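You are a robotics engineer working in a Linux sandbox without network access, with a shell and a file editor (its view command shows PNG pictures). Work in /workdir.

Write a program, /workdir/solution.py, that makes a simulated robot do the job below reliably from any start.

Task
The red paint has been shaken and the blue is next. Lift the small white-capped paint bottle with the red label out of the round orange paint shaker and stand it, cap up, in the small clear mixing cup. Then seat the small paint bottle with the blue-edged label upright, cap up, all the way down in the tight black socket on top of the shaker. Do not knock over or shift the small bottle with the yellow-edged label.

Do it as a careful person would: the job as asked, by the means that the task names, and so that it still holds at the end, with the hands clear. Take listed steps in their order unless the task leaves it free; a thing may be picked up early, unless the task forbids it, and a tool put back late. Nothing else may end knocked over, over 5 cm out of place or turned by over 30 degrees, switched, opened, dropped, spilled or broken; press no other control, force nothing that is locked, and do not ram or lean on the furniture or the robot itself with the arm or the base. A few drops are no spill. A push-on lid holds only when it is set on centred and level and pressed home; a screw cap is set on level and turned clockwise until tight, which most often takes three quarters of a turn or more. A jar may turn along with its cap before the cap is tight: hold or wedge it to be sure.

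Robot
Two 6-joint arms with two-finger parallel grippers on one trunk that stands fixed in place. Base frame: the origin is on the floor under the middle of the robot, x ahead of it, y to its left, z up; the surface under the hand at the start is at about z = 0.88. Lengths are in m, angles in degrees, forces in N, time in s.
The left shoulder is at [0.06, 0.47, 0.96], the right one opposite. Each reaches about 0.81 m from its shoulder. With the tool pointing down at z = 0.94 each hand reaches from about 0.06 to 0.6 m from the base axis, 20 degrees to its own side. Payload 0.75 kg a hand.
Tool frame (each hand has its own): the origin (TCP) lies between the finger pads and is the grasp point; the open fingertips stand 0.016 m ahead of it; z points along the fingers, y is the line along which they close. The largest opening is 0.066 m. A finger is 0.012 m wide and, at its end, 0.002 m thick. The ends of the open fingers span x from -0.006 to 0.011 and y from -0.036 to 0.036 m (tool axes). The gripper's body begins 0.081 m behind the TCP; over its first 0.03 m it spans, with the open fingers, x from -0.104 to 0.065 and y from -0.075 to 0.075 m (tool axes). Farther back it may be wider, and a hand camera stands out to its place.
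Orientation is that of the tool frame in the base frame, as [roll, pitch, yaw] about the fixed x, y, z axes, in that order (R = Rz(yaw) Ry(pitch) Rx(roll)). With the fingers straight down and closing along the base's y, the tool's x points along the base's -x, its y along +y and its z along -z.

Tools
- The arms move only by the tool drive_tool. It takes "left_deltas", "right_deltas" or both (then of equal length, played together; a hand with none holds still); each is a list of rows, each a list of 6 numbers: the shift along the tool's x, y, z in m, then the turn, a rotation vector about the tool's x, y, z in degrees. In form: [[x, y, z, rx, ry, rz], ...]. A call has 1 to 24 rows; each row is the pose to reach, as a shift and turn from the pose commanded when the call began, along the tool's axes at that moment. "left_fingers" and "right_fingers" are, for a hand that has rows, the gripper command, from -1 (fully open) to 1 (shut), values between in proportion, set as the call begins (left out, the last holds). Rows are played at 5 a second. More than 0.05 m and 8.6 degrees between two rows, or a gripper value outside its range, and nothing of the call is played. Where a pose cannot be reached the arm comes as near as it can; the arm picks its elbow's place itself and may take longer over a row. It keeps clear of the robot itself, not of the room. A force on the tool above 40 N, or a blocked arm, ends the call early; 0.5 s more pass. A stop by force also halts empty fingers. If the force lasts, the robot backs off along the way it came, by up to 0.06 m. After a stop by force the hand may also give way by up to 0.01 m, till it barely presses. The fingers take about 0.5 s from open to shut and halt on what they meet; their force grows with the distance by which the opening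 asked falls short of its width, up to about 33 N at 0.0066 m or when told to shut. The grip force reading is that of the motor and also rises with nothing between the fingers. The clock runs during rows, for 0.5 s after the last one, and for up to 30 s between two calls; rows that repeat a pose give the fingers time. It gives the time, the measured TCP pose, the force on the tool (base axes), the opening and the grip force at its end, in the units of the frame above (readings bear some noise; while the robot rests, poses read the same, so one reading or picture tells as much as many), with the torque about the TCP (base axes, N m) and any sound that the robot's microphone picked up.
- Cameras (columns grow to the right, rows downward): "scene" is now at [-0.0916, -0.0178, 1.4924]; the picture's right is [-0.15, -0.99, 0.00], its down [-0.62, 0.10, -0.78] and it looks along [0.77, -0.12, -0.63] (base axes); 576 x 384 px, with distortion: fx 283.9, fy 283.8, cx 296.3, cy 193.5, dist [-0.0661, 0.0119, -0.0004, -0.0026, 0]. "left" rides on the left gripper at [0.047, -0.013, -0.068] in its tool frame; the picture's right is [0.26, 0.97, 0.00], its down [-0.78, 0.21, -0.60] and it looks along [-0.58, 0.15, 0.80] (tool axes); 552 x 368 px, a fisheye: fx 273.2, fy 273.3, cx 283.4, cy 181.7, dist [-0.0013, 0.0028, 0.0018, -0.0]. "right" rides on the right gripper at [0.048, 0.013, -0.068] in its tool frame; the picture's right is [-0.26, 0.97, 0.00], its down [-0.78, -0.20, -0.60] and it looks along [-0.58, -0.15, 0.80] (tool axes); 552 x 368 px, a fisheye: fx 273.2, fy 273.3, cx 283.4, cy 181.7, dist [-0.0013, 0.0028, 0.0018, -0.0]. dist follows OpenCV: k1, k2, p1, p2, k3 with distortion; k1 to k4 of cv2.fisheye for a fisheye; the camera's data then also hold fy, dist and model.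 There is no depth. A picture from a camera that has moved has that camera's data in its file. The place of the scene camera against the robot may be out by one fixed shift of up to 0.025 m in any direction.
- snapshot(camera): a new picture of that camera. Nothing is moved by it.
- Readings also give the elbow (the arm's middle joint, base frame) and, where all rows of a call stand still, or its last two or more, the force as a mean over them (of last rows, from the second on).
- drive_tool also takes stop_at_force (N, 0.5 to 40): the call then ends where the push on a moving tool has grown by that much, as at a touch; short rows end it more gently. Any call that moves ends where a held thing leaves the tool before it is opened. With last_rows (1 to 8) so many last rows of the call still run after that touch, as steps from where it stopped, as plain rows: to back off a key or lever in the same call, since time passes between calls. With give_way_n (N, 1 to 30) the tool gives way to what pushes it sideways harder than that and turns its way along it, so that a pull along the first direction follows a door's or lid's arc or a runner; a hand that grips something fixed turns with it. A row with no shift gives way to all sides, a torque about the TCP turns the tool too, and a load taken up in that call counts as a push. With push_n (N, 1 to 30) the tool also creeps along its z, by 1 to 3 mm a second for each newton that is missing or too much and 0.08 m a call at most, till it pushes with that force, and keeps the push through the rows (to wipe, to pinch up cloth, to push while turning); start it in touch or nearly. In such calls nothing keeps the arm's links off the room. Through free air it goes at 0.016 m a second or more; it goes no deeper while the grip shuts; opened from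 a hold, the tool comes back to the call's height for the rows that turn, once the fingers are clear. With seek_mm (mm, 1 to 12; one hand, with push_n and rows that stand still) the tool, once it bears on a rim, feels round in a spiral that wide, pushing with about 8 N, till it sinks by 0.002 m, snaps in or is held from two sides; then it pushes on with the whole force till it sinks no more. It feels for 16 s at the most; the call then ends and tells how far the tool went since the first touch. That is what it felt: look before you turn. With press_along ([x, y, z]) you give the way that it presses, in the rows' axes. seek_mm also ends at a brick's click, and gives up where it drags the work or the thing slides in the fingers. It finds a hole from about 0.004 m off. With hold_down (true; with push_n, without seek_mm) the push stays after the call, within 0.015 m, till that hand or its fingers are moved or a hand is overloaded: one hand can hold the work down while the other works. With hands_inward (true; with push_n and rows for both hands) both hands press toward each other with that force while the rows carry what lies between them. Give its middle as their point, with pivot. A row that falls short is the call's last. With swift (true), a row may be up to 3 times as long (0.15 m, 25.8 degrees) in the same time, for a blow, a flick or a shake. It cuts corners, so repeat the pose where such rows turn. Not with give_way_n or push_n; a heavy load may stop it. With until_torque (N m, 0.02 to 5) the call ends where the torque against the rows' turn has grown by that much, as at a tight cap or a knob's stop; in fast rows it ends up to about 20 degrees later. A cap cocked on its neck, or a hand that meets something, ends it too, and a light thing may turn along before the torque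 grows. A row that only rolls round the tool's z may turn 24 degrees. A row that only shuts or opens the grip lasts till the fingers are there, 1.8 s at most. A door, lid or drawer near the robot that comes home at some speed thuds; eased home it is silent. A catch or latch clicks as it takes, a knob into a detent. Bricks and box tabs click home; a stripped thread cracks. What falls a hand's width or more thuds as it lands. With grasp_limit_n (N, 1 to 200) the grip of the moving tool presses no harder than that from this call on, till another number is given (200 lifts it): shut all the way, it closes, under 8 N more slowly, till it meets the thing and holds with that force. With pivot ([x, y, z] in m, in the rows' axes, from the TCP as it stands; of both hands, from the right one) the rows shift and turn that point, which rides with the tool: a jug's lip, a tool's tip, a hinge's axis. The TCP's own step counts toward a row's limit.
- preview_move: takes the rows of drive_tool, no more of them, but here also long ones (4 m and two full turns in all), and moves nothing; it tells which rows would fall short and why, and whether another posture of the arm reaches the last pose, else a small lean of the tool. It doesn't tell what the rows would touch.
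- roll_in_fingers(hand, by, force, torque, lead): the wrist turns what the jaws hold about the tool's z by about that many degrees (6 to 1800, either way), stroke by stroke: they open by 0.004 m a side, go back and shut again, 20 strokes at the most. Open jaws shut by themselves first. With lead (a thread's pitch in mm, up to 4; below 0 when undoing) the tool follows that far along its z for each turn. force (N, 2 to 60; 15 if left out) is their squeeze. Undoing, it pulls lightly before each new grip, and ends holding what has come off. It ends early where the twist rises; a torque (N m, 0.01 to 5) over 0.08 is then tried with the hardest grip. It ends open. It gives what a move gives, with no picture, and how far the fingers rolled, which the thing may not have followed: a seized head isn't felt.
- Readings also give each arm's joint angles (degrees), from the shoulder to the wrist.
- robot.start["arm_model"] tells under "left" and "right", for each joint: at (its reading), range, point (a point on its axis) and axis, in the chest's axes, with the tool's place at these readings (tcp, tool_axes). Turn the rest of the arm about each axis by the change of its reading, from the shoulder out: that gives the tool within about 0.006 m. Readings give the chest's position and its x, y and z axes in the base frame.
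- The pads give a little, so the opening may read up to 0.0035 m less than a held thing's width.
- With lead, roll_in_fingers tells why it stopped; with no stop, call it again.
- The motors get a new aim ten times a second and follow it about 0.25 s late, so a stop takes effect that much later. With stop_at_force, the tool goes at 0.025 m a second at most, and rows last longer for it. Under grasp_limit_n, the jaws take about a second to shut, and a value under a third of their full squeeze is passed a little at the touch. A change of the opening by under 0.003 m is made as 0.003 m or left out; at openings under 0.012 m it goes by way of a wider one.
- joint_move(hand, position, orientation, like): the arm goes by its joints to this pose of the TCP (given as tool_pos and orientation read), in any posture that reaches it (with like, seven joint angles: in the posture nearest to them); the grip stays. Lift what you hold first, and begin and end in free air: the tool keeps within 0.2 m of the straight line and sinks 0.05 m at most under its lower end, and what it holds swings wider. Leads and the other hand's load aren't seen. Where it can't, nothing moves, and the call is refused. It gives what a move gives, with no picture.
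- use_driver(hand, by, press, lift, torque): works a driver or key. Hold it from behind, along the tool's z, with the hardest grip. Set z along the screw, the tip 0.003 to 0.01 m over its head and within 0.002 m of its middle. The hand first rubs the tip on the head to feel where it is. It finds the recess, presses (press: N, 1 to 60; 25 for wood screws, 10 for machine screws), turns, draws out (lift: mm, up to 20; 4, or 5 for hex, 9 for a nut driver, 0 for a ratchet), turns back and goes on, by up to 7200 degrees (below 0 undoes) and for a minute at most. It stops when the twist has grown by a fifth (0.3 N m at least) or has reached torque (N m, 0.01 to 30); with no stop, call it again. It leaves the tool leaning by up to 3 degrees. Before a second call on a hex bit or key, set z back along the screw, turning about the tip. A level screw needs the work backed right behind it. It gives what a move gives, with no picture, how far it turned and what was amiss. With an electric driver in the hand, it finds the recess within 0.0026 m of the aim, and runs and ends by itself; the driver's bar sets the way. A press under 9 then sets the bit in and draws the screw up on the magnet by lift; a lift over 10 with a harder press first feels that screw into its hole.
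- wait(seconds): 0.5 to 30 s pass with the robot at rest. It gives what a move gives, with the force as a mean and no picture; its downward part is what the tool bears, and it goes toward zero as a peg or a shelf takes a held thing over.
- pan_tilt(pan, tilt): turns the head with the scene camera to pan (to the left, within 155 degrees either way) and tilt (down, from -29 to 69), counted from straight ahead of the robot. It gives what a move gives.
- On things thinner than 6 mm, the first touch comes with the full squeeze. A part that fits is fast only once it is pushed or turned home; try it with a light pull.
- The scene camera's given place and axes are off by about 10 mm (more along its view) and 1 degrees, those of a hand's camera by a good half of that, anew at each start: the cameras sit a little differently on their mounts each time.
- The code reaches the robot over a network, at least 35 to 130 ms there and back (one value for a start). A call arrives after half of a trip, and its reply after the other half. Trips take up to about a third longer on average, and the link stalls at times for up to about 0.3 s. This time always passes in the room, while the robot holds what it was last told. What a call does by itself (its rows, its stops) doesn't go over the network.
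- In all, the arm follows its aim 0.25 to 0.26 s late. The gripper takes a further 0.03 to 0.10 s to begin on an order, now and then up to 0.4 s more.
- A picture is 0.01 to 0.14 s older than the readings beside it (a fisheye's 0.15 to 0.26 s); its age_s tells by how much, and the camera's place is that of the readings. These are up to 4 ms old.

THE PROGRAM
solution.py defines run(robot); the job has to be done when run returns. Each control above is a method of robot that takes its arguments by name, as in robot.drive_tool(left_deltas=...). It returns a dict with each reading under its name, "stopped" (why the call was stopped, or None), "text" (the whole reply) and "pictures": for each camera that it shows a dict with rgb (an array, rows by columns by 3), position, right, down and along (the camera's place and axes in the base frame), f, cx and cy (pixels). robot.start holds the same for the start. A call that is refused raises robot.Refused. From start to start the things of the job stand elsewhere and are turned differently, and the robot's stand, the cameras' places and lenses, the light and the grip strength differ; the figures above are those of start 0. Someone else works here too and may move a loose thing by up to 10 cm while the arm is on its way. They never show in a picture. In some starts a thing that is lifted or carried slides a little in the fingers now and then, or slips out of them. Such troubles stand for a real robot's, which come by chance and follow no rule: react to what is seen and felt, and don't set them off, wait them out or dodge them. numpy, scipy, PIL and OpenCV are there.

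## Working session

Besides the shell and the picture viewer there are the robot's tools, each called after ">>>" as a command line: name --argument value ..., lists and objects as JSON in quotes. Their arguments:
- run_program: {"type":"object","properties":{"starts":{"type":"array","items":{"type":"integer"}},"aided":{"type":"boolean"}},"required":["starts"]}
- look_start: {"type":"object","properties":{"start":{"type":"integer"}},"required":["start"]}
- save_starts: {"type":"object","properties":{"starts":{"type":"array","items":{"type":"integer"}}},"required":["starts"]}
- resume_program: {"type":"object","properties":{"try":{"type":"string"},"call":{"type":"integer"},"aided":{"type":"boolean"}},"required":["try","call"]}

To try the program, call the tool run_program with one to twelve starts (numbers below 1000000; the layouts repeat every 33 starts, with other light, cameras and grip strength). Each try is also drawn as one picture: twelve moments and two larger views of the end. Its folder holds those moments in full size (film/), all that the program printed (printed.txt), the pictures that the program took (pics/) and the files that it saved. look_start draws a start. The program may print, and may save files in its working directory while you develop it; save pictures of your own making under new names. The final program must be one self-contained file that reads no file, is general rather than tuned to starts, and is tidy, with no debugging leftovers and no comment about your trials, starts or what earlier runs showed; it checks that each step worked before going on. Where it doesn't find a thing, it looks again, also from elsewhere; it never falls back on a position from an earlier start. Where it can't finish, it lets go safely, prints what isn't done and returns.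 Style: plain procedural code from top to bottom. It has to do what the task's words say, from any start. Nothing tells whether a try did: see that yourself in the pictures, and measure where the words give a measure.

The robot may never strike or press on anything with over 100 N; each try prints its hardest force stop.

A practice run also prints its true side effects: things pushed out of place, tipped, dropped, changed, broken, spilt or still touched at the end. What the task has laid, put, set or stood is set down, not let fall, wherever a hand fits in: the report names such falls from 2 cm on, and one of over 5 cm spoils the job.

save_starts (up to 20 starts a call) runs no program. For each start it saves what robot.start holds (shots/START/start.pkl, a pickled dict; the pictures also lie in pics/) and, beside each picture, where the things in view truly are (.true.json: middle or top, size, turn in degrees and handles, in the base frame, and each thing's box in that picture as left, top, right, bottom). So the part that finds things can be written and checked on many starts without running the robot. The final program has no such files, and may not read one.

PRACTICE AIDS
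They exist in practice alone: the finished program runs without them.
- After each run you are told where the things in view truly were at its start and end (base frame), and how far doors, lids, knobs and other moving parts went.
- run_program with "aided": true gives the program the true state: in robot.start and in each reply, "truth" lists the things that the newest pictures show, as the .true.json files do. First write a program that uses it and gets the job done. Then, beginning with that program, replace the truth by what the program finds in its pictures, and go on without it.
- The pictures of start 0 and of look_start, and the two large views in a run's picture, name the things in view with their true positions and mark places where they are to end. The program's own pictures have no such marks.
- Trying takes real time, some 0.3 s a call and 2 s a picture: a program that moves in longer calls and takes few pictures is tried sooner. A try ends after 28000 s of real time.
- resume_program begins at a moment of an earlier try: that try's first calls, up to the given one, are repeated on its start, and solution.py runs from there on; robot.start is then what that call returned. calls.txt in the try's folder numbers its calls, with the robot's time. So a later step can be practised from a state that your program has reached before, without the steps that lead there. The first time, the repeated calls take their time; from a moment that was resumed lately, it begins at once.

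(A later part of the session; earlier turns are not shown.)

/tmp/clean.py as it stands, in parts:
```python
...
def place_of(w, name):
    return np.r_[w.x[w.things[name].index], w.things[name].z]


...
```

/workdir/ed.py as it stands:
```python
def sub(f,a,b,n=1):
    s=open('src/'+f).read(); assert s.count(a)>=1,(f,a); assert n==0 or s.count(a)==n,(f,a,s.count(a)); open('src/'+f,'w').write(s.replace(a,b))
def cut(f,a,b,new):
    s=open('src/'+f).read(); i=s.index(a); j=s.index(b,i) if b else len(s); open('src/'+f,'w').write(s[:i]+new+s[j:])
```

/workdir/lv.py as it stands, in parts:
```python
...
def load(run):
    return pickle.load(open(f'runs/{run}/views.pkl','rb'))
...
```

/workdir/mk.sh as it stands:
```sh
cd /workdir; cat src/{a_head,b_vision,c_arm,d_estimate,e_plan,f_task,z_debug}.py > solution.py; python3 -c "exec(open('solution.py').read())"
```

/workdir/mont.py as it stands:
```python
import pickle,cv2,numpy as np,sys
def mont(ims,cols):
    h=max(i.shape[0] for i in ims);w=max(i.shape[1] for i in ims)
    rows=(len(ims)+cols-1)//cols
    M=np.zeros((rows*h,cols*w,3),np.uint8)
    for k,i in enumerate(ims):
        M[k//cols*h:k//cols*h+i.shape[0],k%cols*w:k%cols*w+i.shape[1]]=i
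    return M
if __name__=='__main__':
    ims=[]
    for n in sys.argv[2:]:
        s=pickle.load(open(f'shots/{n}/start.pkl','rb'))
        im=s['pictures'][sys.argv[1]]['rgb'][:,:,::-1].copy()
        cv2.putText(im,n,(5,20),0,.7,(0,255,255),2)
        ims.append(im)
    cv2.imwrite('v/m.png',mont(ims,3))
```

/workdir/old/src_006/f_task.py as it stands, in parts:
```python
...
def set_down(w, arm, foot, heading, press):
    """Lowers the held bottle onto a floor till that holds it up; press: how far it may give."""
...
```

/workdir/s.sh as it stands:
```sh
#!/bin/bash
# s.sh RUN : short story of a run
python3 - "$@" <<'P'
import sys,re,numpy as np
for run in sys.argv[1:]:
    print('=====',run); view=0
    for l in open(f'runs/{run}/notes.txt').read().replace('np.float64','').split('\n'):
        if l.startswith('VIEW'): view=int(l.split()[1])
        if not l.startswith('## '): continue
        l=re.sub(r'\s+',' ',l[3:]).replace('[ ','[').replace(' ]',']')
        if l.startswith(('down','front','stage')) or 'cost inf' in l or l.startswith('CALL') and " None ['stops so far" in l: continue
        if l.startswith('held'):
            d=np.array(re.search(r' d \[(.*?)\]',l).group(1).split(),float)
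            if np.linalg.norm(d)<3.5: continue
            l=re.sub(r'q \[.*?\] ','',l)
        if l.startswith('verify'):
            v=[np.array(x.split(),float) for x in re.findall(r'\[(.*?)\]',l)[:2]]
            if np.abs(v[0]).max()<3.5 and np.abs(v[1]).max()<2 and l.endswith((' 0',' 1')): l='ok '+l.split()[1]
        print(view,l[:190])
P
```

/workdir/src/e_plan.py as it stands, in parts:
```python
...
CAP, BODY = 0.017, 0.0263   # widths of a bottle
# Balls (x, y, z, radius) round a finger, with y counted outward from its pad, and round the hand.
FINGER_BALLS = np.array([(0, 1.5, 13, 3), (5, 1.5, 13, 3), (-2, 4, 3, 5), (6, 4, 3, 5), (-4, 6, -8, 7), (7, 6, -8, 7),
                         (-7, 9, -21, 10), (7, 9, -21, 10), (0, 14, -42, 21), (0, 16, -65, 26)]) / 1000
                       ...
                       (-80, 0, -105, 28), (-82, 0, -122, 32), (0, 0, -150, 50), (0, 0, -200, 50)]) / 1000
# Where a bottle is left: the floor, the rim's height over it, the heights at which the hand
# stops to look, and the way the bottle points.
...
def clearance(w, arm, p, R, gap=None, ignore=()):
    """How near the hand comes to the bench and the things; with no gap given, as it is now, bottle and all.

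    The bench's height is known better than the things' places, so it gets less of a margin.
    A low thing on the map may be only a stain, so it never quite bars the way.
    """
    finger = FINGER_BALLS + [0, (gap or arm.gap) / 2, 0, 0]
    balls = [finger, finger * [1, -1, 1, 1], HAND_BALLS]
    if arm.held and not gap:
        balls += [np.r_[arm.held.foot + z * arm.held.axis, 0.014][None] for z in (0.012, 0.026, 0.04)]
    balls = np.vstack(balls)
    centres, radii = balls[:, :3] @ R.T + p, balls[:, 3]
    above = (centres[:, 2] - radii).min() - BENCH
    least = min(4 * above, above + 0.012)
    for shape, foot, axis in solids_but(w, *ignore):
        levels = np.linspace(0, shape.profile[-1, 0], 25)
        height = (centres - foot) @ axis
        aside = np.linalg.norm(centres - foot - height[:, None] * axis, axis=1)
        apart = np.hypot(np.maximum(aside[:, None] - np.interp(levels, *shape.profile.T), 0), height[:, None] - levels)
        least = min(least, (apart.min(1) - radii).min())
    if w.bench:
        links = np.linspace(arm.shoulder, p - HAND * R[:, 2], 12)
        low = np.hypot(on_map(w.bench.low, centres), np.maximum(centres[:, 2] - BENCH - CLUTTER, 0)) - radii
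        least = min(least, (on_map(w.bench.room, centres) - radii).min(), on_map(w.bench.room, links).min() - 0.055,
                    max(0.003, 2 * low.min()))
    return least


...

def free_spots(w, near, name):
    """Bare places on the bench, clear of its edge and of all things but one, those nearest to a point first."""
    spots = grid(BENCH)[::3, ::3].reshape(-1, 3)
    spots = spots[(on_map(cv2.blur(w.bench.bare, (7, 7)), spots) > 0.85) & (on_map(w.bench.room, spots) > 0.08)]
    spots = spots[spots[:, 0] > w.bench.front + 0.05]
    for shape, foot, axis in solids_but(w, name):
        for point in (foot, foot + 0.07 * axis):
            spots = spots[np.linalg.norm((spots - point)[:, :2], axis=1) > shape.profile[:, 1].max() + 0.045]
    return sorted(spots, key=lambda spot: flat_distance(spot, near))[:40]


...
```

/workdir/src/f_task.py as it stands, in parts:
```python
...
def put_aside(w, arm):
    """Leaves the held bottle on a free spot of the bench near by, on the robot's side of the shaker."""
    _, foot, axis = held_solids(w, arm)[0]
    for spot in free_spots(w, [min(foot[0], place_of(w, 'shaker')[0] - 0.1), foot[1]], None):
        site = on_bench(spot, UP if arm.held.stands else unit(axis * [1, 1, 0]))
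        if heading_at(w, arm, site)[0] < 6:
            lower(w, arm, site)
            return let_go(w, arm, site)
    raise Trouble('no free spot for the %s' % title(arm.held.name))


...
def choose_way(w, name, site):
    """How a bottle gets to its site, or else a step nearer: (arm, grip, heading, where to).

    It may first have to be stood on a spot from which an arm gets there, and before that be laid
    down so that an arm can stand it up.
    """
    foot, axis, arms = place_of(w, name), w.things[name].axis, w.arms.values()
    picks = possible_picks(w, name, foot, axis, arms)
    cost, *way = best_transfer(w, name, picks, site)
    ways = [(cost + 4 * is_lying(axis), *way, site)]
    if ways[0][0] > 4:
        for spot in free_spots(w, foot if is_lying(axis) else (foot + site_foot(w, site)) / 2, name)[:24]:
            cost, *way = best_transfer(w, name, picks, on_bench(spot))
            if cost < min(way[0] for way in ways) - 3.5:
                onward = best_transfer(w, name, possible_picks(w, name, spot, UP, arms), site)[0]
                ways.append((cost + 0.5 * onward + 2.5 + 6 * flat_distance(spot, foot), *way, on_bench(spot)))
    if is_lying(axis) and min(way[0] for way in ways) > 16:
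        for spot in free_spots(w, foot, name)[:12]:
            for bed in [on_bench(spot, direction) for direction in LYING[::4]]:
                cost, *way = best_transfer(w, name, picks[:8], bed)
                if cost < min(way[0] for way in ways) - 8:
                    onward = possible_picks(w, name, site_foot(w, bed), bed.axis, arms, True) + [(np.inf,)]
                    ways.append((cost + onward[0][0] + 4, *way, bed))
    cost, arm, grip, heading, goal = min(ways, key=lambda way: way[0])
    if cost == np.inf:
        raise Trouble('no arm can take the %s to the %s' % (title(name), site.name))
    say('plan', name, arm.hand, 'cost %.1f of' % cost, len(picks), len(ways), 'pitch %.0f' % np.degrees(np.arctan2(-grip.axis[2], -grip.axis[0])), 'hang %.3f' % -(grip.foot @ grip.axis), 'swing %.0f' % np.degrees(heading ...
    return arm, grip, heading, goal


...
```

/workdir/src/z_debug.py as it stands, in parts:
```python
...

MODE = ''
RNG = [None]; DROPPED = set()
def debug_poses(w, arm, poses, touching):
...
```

View /workdir/runs/025_start353/film.png

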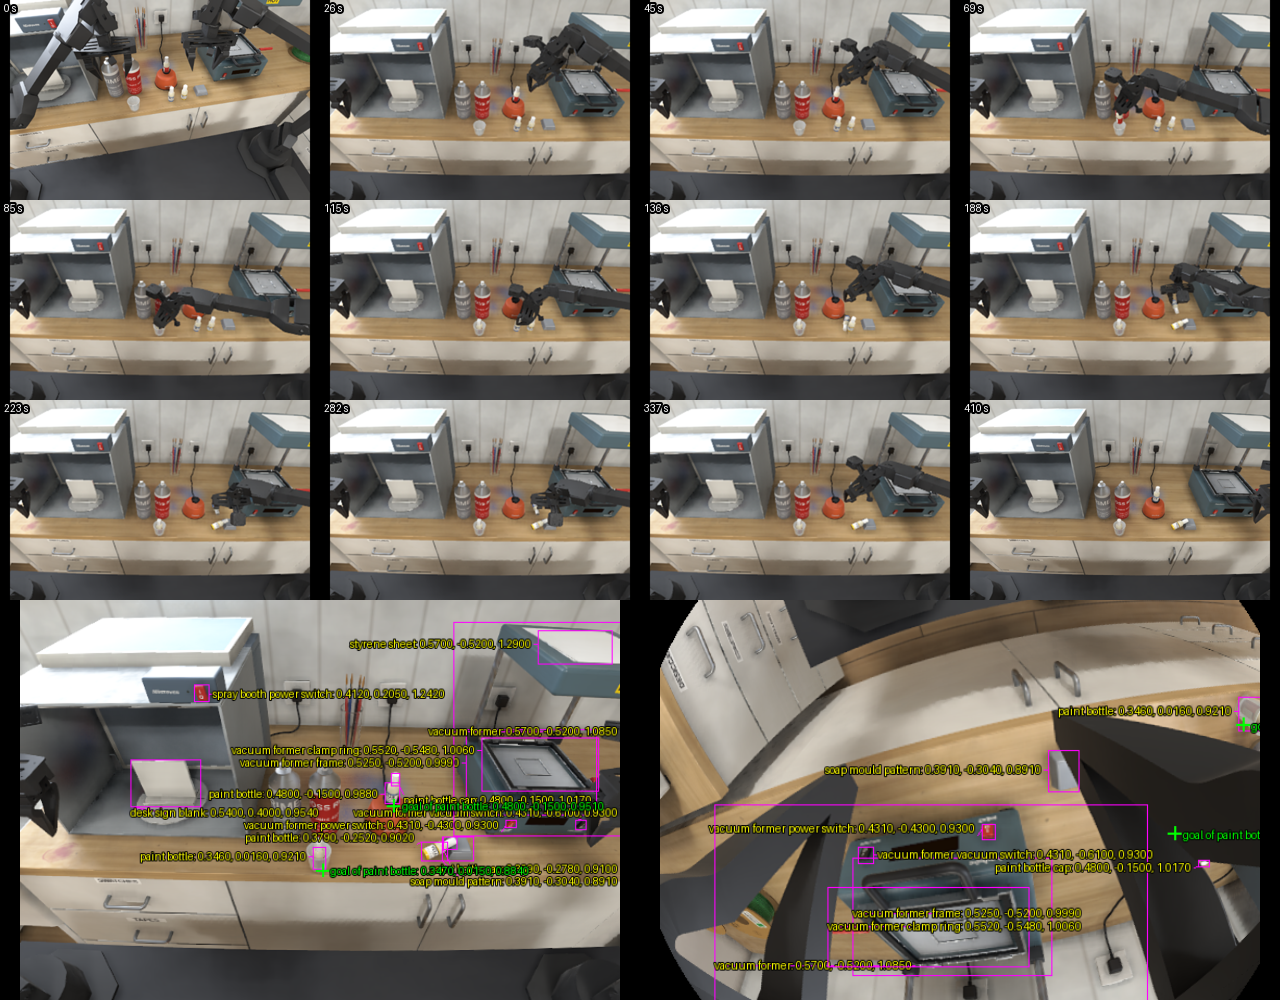

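```bash
cd /workdir && python3 - <<'P'
import cv2
from mont import mont
ims=[]
for n in (107,119,122,126,130,134,137,143,146):
    im=cv2.imread(f'runs/025_start353/pics/{n:03d}_right.png'); im=cv2.resize(im,None,fx=.85,fy=.85,interpolation=cv2.INTER_AREA); cv2.putText(im,str(n),(4,18),0,.6,(0,255,255),2); ims.append(im)
cv2.imwrite('v/m.png',mont(ims,3))
P
```

```text
(no output)
```

View /workdir/v/m.png

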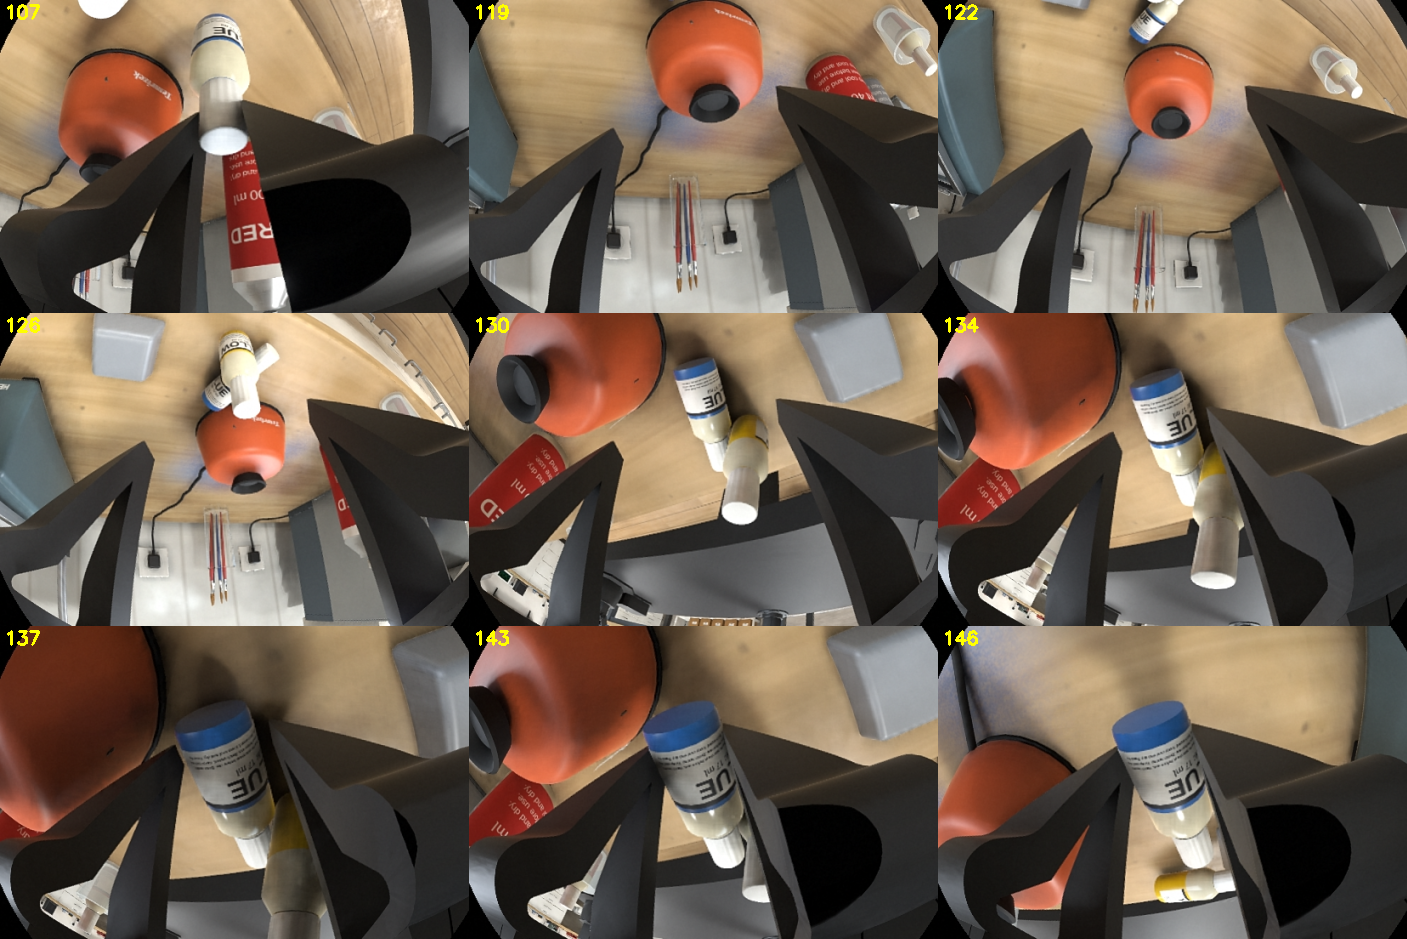

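```bash
cd /workdir && cp solution.py old/final_023.py && python3 - <<'P'
import json, numpy as np
exec(open('solution.py').read())
np.set_printoptions(suppress=True, precision=3, linewidth=200)
for n in (137,143,146):
    j=json.load(open(f'runs/025_start353/pics/{n:03d}_right.json')); print(n, list(j)[:14], j.get('position'), j.get('along'))
P
python3 - <<'P'
import sys; sys.path.insert(0,'/workdir')
import os; os.chdir('/workdir')
from ed import *
sub('e_plan.py', '''# Balls (x, y, z, radius) round a finger, with y counted outward from its pad, and round the hand.
''', '''# Balls (x, y, z, radius) round a finger, with y counted outward from its pad, round the hand and round a bottle.
''')
sub('e_plan.py', '''# Where a bottle is left:''', '''BOTTLE_BALLS = np.array([(0, 0, 12, 14), (0, 0, 26, 14), (0, 0, 40, 14), (0, 0, 58, 10), (0, 0, 71, 11)]) / 1000
# Where a bottle is left:''')
sub('e_plan.py', '''        balls += [np.r_[arm.held.foot + z * arm.held.axis, 0.014][None] for z in (0.012, 0.026, 0.04)]
''', '''        balls.append(np.c_[arm.held.foot + BOTTLE_BALLS[:, 2:3] * arm.held.axis, BOTTLE_BALLS[:, 3]])
''')
P
cd /workdir; bash mk.sh
```

```text
137 ['position', 'right', 'down', 'along', 'f', 'cx', 'cy', 'fy', 'dist', 'model', 'age_s'] [0.4483, -0.2417, 0.9647] [-0.4622, 0.4486, -0.765]
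143 ['position', 'right', 'down', 'along', 'f', 'cx', 'cy', 'fy', 'dist', 'model', 'age_s'] [0.4486, -0.2428, 0.9999] [-0.4631, 0.4388, -0.7701]
146 ['position', 'right', 'down', 'along', 'f', 'cx', 'cy', 'fy', 'dist', 'model', 'age_s'] [0.5576, -0.2596, 0.9964] [-0.5975, 0.0185, -0.8017]
```

>>> run_program --starts '[353]'

```text
start 353: the program ran to its end; ended at 167 s after 118 calls; force stops 0; side effects: none; picture: runs/026_start353/film.png
truly, at the start (base frame, m): paint bottle middle [0.48, -0.15, 0.988], turned 90.0 degrees; funnel cup top [0.347, 0.015, 0.884], turned -136.0 degrees; paint bottle middle [0.365, -0.15, 0.917], turned -90.0 degrees; vortex cup top [0.48, -0.15, 0.951], turned -90.0 degrees; paint bottle middle [0.365, -0.21, 0.917], turned -90.0 degrees; primer can nozzle middle [0.45, 0.09, 1.07], slid to -0.0 (shut 0.0, open 0.003); red paint can nozzle middle [0.45, 0.005, 1.07], slid to -0.0 (shut 0.0, open 0.003); paint bottle cap middle [0.365, -0.21, 0.946], turned -90.0 degrees; paint bottle cap middle [0.365, -0.15, 0.946], turned -90.0 degrees; spray booth power switch middle [0.412, 0.205, 1.242], turned to -9.0 degrees (shut -9.0, open 9.0); primer can middle [0.45, 0.09, 0.97], turned -90.0 degrees; red paint can middle [0.45, 0.005, 0.97], turned -90.0 degrees; mixing cup middle [0.347, 0.015, 0.905], turned -136.0 degrees; paint bottle cap middle [0.48, -0.15, 1.017], turned 90.0 degrees; soap mould pattern middle [0.39, -0.3, 0.891], turned -90.0 degrees; paint shaker cup middle [0.48, -0.15, 0.952], slid to -0.0 (shut 0.0, open 0.004)
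truly, at the end (base frame, m): paint bottle middle [0.346, 0.016, 0.921], turned 112.0 degrees; funnel cup top [0.347, 0.015, 0.884], turned -136.0 degrees; paint bottle middle [0.48, -0.15, 0.988], turned -119.0 degrees; vortex cup top [0.48, -0.15, 0.951], turned -90.0 degrees; paint bottle middle [0.365, -0.21, 0.917], turned -90.0 degrees; spray booth power switch middle [0.412, 0.205, 1.242], turned to -9.0 degrees (shut -9.0, open 9.0); vacuum former power switch middle [0.431, -0.43, 0.93], turned to -9.0 degrees (shut -9.0, open 9.0); paint bottle cap middle [0.365, -0.21, 0.946], turned -90.0 degrees; soap mould pattern middle [0.39, -0.3, 0.891], turned -90.0 degrees; vacuum former frame middle [0.525, -0.52, 0.999], slid to -0.0 (shut 0.0, open 0.195); vacuum former vacuum switch middle [0.431, -0.61, 0.93], turned to -9.0 degrees (shut -9.0, open 9.0); desk sign blank middle [0.54, 0.4, 0.954], turned -90.0 degrees; vacuum former middle [0.57, -0.52, 1.085], turned -90.0 degrees; vacuum former clamp ring middle [0.552, -0.548, 1.006], turned to -0.0 degrees (shut 0.0, open 92.0); paint bottle cap middle [0.48, -0.15, 1.017], turned -119.0 degrees; styrene sheet middle [0.57, -0.52, 1.29], turned -90.0 degrees
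truly, parts that move: primer can nozzle slides from 0 (shut) to 3 (open) mm: -0 at the start, -0 to -0 on the way, -0 at the end; red paint can nozzle slides from 0 (shut) to 3 (open) mm: -0 at the start, -0 to -0 on the way, -0 at the end; spray booth power switch turns from -9 (shut) to 9 (open) degrees: -9 at the start, -9 to -9 on the way, -9 at the end; paint shaker cup slides from 0 (shut) to 4 (open) mm: -0 at the start, -0 to -0 on the way, -0 at the end; vacuum former power switch turns from -9 (shut) to 9 (open) degrees: -9 at the start, -9 to -9 on the way, -9 at the end; vacuum former frame slides from 0 (shut) to 195 (open) mm: -0 at the start, -0 to -0 on the way, -0 at the end; vacuum former vacuum switch turns from -9 (shut) to 9 (open) degrees: -9 at the start, -9 to -9 on the way, -9 at the end; vacuum former clamp ring turns from 0 (shut) to 92 (open) degrees: -0 at the start, -0 to -0 on the way, -0 at the end
```

```bash
cd /workdir && sed -n 88,99p runs/025_start353/calls.txt | tr '\n' ';'; cat >> src/z_debug.py <<'P'

RESUME = True
if RESUME:
    JOBS = JOBS[1:]
    _make_world = make_world
    def make_world(robot):
        if 'arm_model' not in robot.start or len(robot.start.get('pictures', {})) < 3:
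            first = pickle.load(open('/workdir/runs/026_start353/calls.pkl', 'rb'))[0]
            now = robot.wait(seconds=0.5)
            pics = {c: robot.snapshot(camera=c)['pictures'][c] for c in ('left', 'right', 'scene')}
            robot.start = {**first, **now, 'pictures': pics}
        w = _make_world(robot); w.set_down.add('red')
        return w
P
bash mk.sh
```

```text
88 121.3 s drive_tool;89 121.3 s snapshot;90 126.5 s drive_tool;91 127.2 s joint_move;92 128.2 s drive_tool;93 130.7 s wait;94 131.9 s drive_tool;95 132.8 s drive_tool;96 133.8 s drive_tool;97 136.3 s drive_tool;98 137.3 s drive_tool;99 137.3 s snapshot;
```

>>> resume_program --try "025_start353" --call 98

```text
start 353: the program ran to its end; ended at 545 s after 241 calls; force stops 0; side effects: none; picture: runs/027_start353/film.png
truly, at the start (base frame, m): paint bottle middle [0.48, -0.15, 0.988], turned 90.0 degrees; funnel cup top [0.347, 0.015, 0.884], turned -136.0 degrees; paint bottle middle [0.365, -0.15, 0.917], turned -90.0 degrees; vortex cup top [0.48, -0.15, 0.951], turned -90.0 degrees; paint bottle middle [0.365, -0.21, 0.917], turned -90.0 degrees; primer can nozzle middle [0.45, 0.09, 1.07], slid to -0.0 (shut 0.0, open 0.003); red paint can nozzle middle [0.45, 0.005, 1.07], slid to -0.0 (shut 0.0, open 0.003); paint bottle cap middle [0.365, -0.21, 0.946], turned -90.0 degrees; paint bottle cap middle [0.365, -0.15, 0.946], turned -90.0 degrees; spray booth power switch middle [0.412, 0.205, 1.242], turned to -9.0 degrees (shut -9.0, open 9.0); primer can middle [0.45, 0.09, 0.97], turned -90.0 degrees; red paint can middle [0.45, 0.005, 0.97], turned -90.0 degrees; mixing cup middle [0.347, 0.015, 0.905], turned -136.0 degrees; paint bottle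 cap middle [0.48, -0.15, 1.017], turned 90.0 degrees; soap mould pattern middle [0.39, -0.3, 0.891], turned -90.0 degrees; paint shaker cup middle [0.48, -0.15, 0.952], slid to -0.0 (shut 0.0, open 0.004)
truly, at the end (base frame, m): paint bottle middle [0.346, 0.016, 0.921], turned 112.0 degrees; funnel cup top [0.347, 0.015, 0.884], turned -136.0 degrees; paint bottle middle [0.48, -0.15, 0.988], turned -165.0 degrees; vortex cup top [0.48, -0.15, 0.951], turned -90.0 degrees; paint bottle middle [0.365, -0.212, 0.917], turned -90.0 degrees; spray booth power switch middle [0.412, 0.205, 1.242], turned to -9.0 degrees (shut -9.0, open 9.0); vacuum former power switch middle [0.431, -0.43, 0.93], turned to -9.0 degrees (shut -9.0, open 9.0); paint bottle cap middle [0.365, -0.212, 0.946], turned -90.0 degrees; soap mould pattern middle [0.39, -0.3, 0.891], turned -90.0 degrees; vacuum former frame middle [0.525, -0.52, 0.999], slid to -0.0 (shut 0.0, open 0.195); vacuum former vacuum switch middle [0.431, -0.61, 0.93], turned to -9.0 degrees (shut -9.0, open 9.0); vacuum former middle [0.57, -0.52, 1.085], turned -90.0 degrees; vacuum former clamp ring middle [0.552, -0.548, 1.006], turned to -0.0 degrees (shut 0.0, open 92.0); paint bottle cap middle [0.48, -0.15, 1.017], turned -165.0 degrees; desk sign blank middle [0.54, 0.4, 0.954], turned -90.0 degrees; styrene sheet middle [0.57, -0.52, 1.29], turned -90.0 degrees
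truly, parts that move: primer can nozzle slides from 0 (shut) to 3 (open) mm: -0 at the start, -0 to -0 on the way, -0 at the end; red paint can nozzle slides from 0 (shut) to 3 (open) mm: -0 at the start, -0 to -0 on the way, -0 at the end; spray booth power switch turns from -9 (shut) to 9 (open) degrees: -9 at the start, -9 to -9 on the way, -9 at the end; paint shaker cup slides from 0 (shut) to 4 (open) mm: -0 at the start, -0 to -0 on the way, -0 at the end; vacuum former power switch turns from -9 (shut) to 9 (open) degrees: -9 at the start, -9 to -9 on the way, -9 at the end; vacuum former frame slides from 0 (shut) to 195 (open) mm: -0 at the start, -0 to -0 on the way, -0 at the end; vacuum former vacuum switch turns from -9 (shut) to 9 (open) degrees: -9 at the start, -9 to -9 on the way, -9 at the end; vacuum former clamp ring turns from 0 (shut) to 92 (open) degrees: -0 at the start, -0 to -0 on the way, -0 at the end
Setback: the bottle slipped out of the fingers
```

```bash
cd /workdir && ./s.sh 027_start353; grep -n "^travel\|^VIEW\|^## pick\|^## plan\|TROUBLE" runs/027_start353/notes.txt | cut -c1-90 | sed 's/ off .*//' | sed -n '/plan/,$p' | grep -v VIEW | head -40
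```

```text
===== 027_start353
2 scale 0.985
13 plan blue right cost 10.9 of 5 18 pitch -0 hang 0.018 swing 114 from [0.429 -0.211 0.893] [-0.94 0.33 -0.] to bench [0.4 -0.14 0.89] [-0.7 0.7 0.]
16 pick blue miss [-0.4 0.3 -1.8] gap 0.0239 shifted [-0.4 0.5 0.4] [0.395 -0.199 0.893]
22 plan blue right cost 5.5 of 56 2 pitch 15 hang 0.072 swing 90 from [0.397 -0.137 0.893] [-0.71 0.71 -0.] to bench [0.4 -0.08 0.88] [0. 0. 1.]
25 pick blue miss [0.6 -0.6 -0.] gap 0.0159 shifted [-0.4 0.4 1.2] [0.37 -0.11 0.893]
25 CALL 117 drive_tool 346.5 stopped in row 5 (right hand): the held thing left the tool; the commanded pose is now the measured one ['stopped in row 5 (right hand): the held thing left the too
25 TROUBLE the bottle slipped out of the fingers
34 plan blue right cost 5.5 of 56 2 pitch 15 hang 0.072 swing 90 from [0.397 -0.138 0.893] [-0.71 0.71 -0.] to bench [0.37 -0.14 0.88] [0. 0. 1.]
37 pick blue miss [-0.4 -0.8 -0.5] gap 0.0159 shifted [-0.2 0. -0.1] [0.37 -0.112 0.893]
43 plan blue right cost 0.1 of 27 1 pitch 63 hang 0.071 swing 10 from [0.371 -0.139 0.88] [0. 0. 1.] to shaker [0.48 -0.15 0.95] [0. 0. 1.]
46 pick blue miss [-0.6 -0.3 0.7] gap 0.0156 shifted [0.2 0.2 0.1] [0.371 -0.139 0.917]
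51 verify blue [-0.2 -0.2 -0.1] [-0.3 0.4] 
52 verify blue [-0.5 0. -0.6] [0.5 0.5] 
220:## plan blue right cost 10.9 of 5 18 pitch -0 hang 0.018 swing 114 from [ 0.429 -0.211
221:travel right [ 0.406 -0.221  0.97 ] lack 0.000 22
261:## pick blue miss [-0.4  0.3 -1.8] gap 0.0239 shifted [-0.4  0.5  0.4]  [ 0.395 -0.199
277:travel right [ 0.385 -0.125  0.93 ] lack 0.000 11
329:travel right [ 0.421 -0.199  1.033] lack 0.000 16
343:travel right [ 0.324 -0.168  1.011] lack 0.000 7
358:## plan blue right cost 5.5 of 56 2 pitch 15 hang 0.072 swing 90 from [ 0.397 -0.137  
359:travel right [ 0.333 -0.073  0.968] lack 0.000 21
398:## pick blue miss [ 0.6 -0.6 -0. ] gap 0.0159 shifted [-0.4  0.4  1.2]  [ 0.37  -0.11 
400:## TROUBLE the bottle slipped out of the fingers
401:travel right [ 0.421 -0.199  1.033] lack 0.000 18
414:travel right [ 0.253 -0.256  1.025] lack 0.000 14
427:travel right [ 0.251 -0.214  1.002] lack 0.000 12
439:travel right [ 0.294 -0.253  1.002] lack 0.000 21
455:travel right [ 0.311 -0.051  1.037] lack 0.000 18
470:travel right [ 0.301 -0.011  1.015] lack 0.000 9
484:travel right [ 0.35  -0.041  1.015] lack 0.000 16
495:travel right [ 0.34 -0.19  1.08] lack 0.000 11
514:travel right [ 0.321 -0.172  1.011] lack 0.000 9
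527:## plan blue right cost 5.5 of 56 2 pitch 15 hang 0.072 swing 90 from [ 0.397 -0.138  
528:travel right [ 0.333 -0.075  0.968] lack 0.000 21
561:## pick blue miss [-0.4 -0.8 -0.5] gap 0.0159 shifted [-0.2  0.  -0.1]  [ 0.37  -0.112
572:travel right [ 0.359 -0.143  0.977] lack 0.000 45
620:travel right [ 0.421 -0.199  1.033] lack 0.000 35
633:travel right [ 0.318 -0.196  1.033] lack 0.000 7
646:## plan blue right cost 0.1 of 27 1 pitch 63 hang 0.071 swing 10 from [ 0.371 -0.139  
647:travel right [ 0.352 -0.168  1.013] lack 0.000 5
689:## pick blue miss [-0.6 -0.3  0.7] gap 0.0156 shifted [0.2 0.2 0.1]  [ 0.371 -0.139  0
701:travel right [ 0.482 -0.152  1.056] lack 0.000 12
740:travel right [ 0.428 -0.166  1.081] lack 0.000 6
752:travel right [ 0.438 -0.186  1.081] lack 0.000 6
766:travel right [ 0.21  -0.186  1.14 ] lack 0.000 14
767:travel right [ 0.21 -0.41  1.14] lack 0.000 18
```

```bash
cd /workdir && python3 - <<'P'
from ed import *
sub('e_plan.py', '''def free_spots(w, near, name):
    """Bare places on the bench, clear of its edge and of all things but one, those nearest to a point first."""
''', '''def free_spots(w, near, name, lying=False):
    """Bare places on the bench to stand or lay a bottle, clear of the edge and the other things, the nearest first."""
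    room = 0.06 if lying else 0.045
''')
sub('e_plan.py', '''> shape.profile[:, 1].max() + 0.045]''', '''> shape.profile[:, 1].max() + room]''')
sub('f_task.py', '''    for spot in free_spots(w, [min(foot[0], place_of(w, 'shaker')[0] - 0.1), foot[1]], None):
''', '''    for spot in free_spots(w, [min(foot[0], place_of(w, 'shaker')[0] - 0.1), foot[1]], None, not arm.held.stands):
''')
sub('f_task.py', '''free_spots(w, foot, name)[:12]''', '''free_spots(w, foot, name, True)[:12]''')
sub('z_debug.py', "RESUME = True", "RESUME = False")
sub('z_debug.py', "MODE = ''", "MODE = 'drop'")
sub('z_debug.py', "DROPPED = set()", "DROPPED = {'red'}")
P
python3 final.py /tmp/clean.py; bash mk.sh
```

```text
undefined set() lines 1579
unused attrs set()
```

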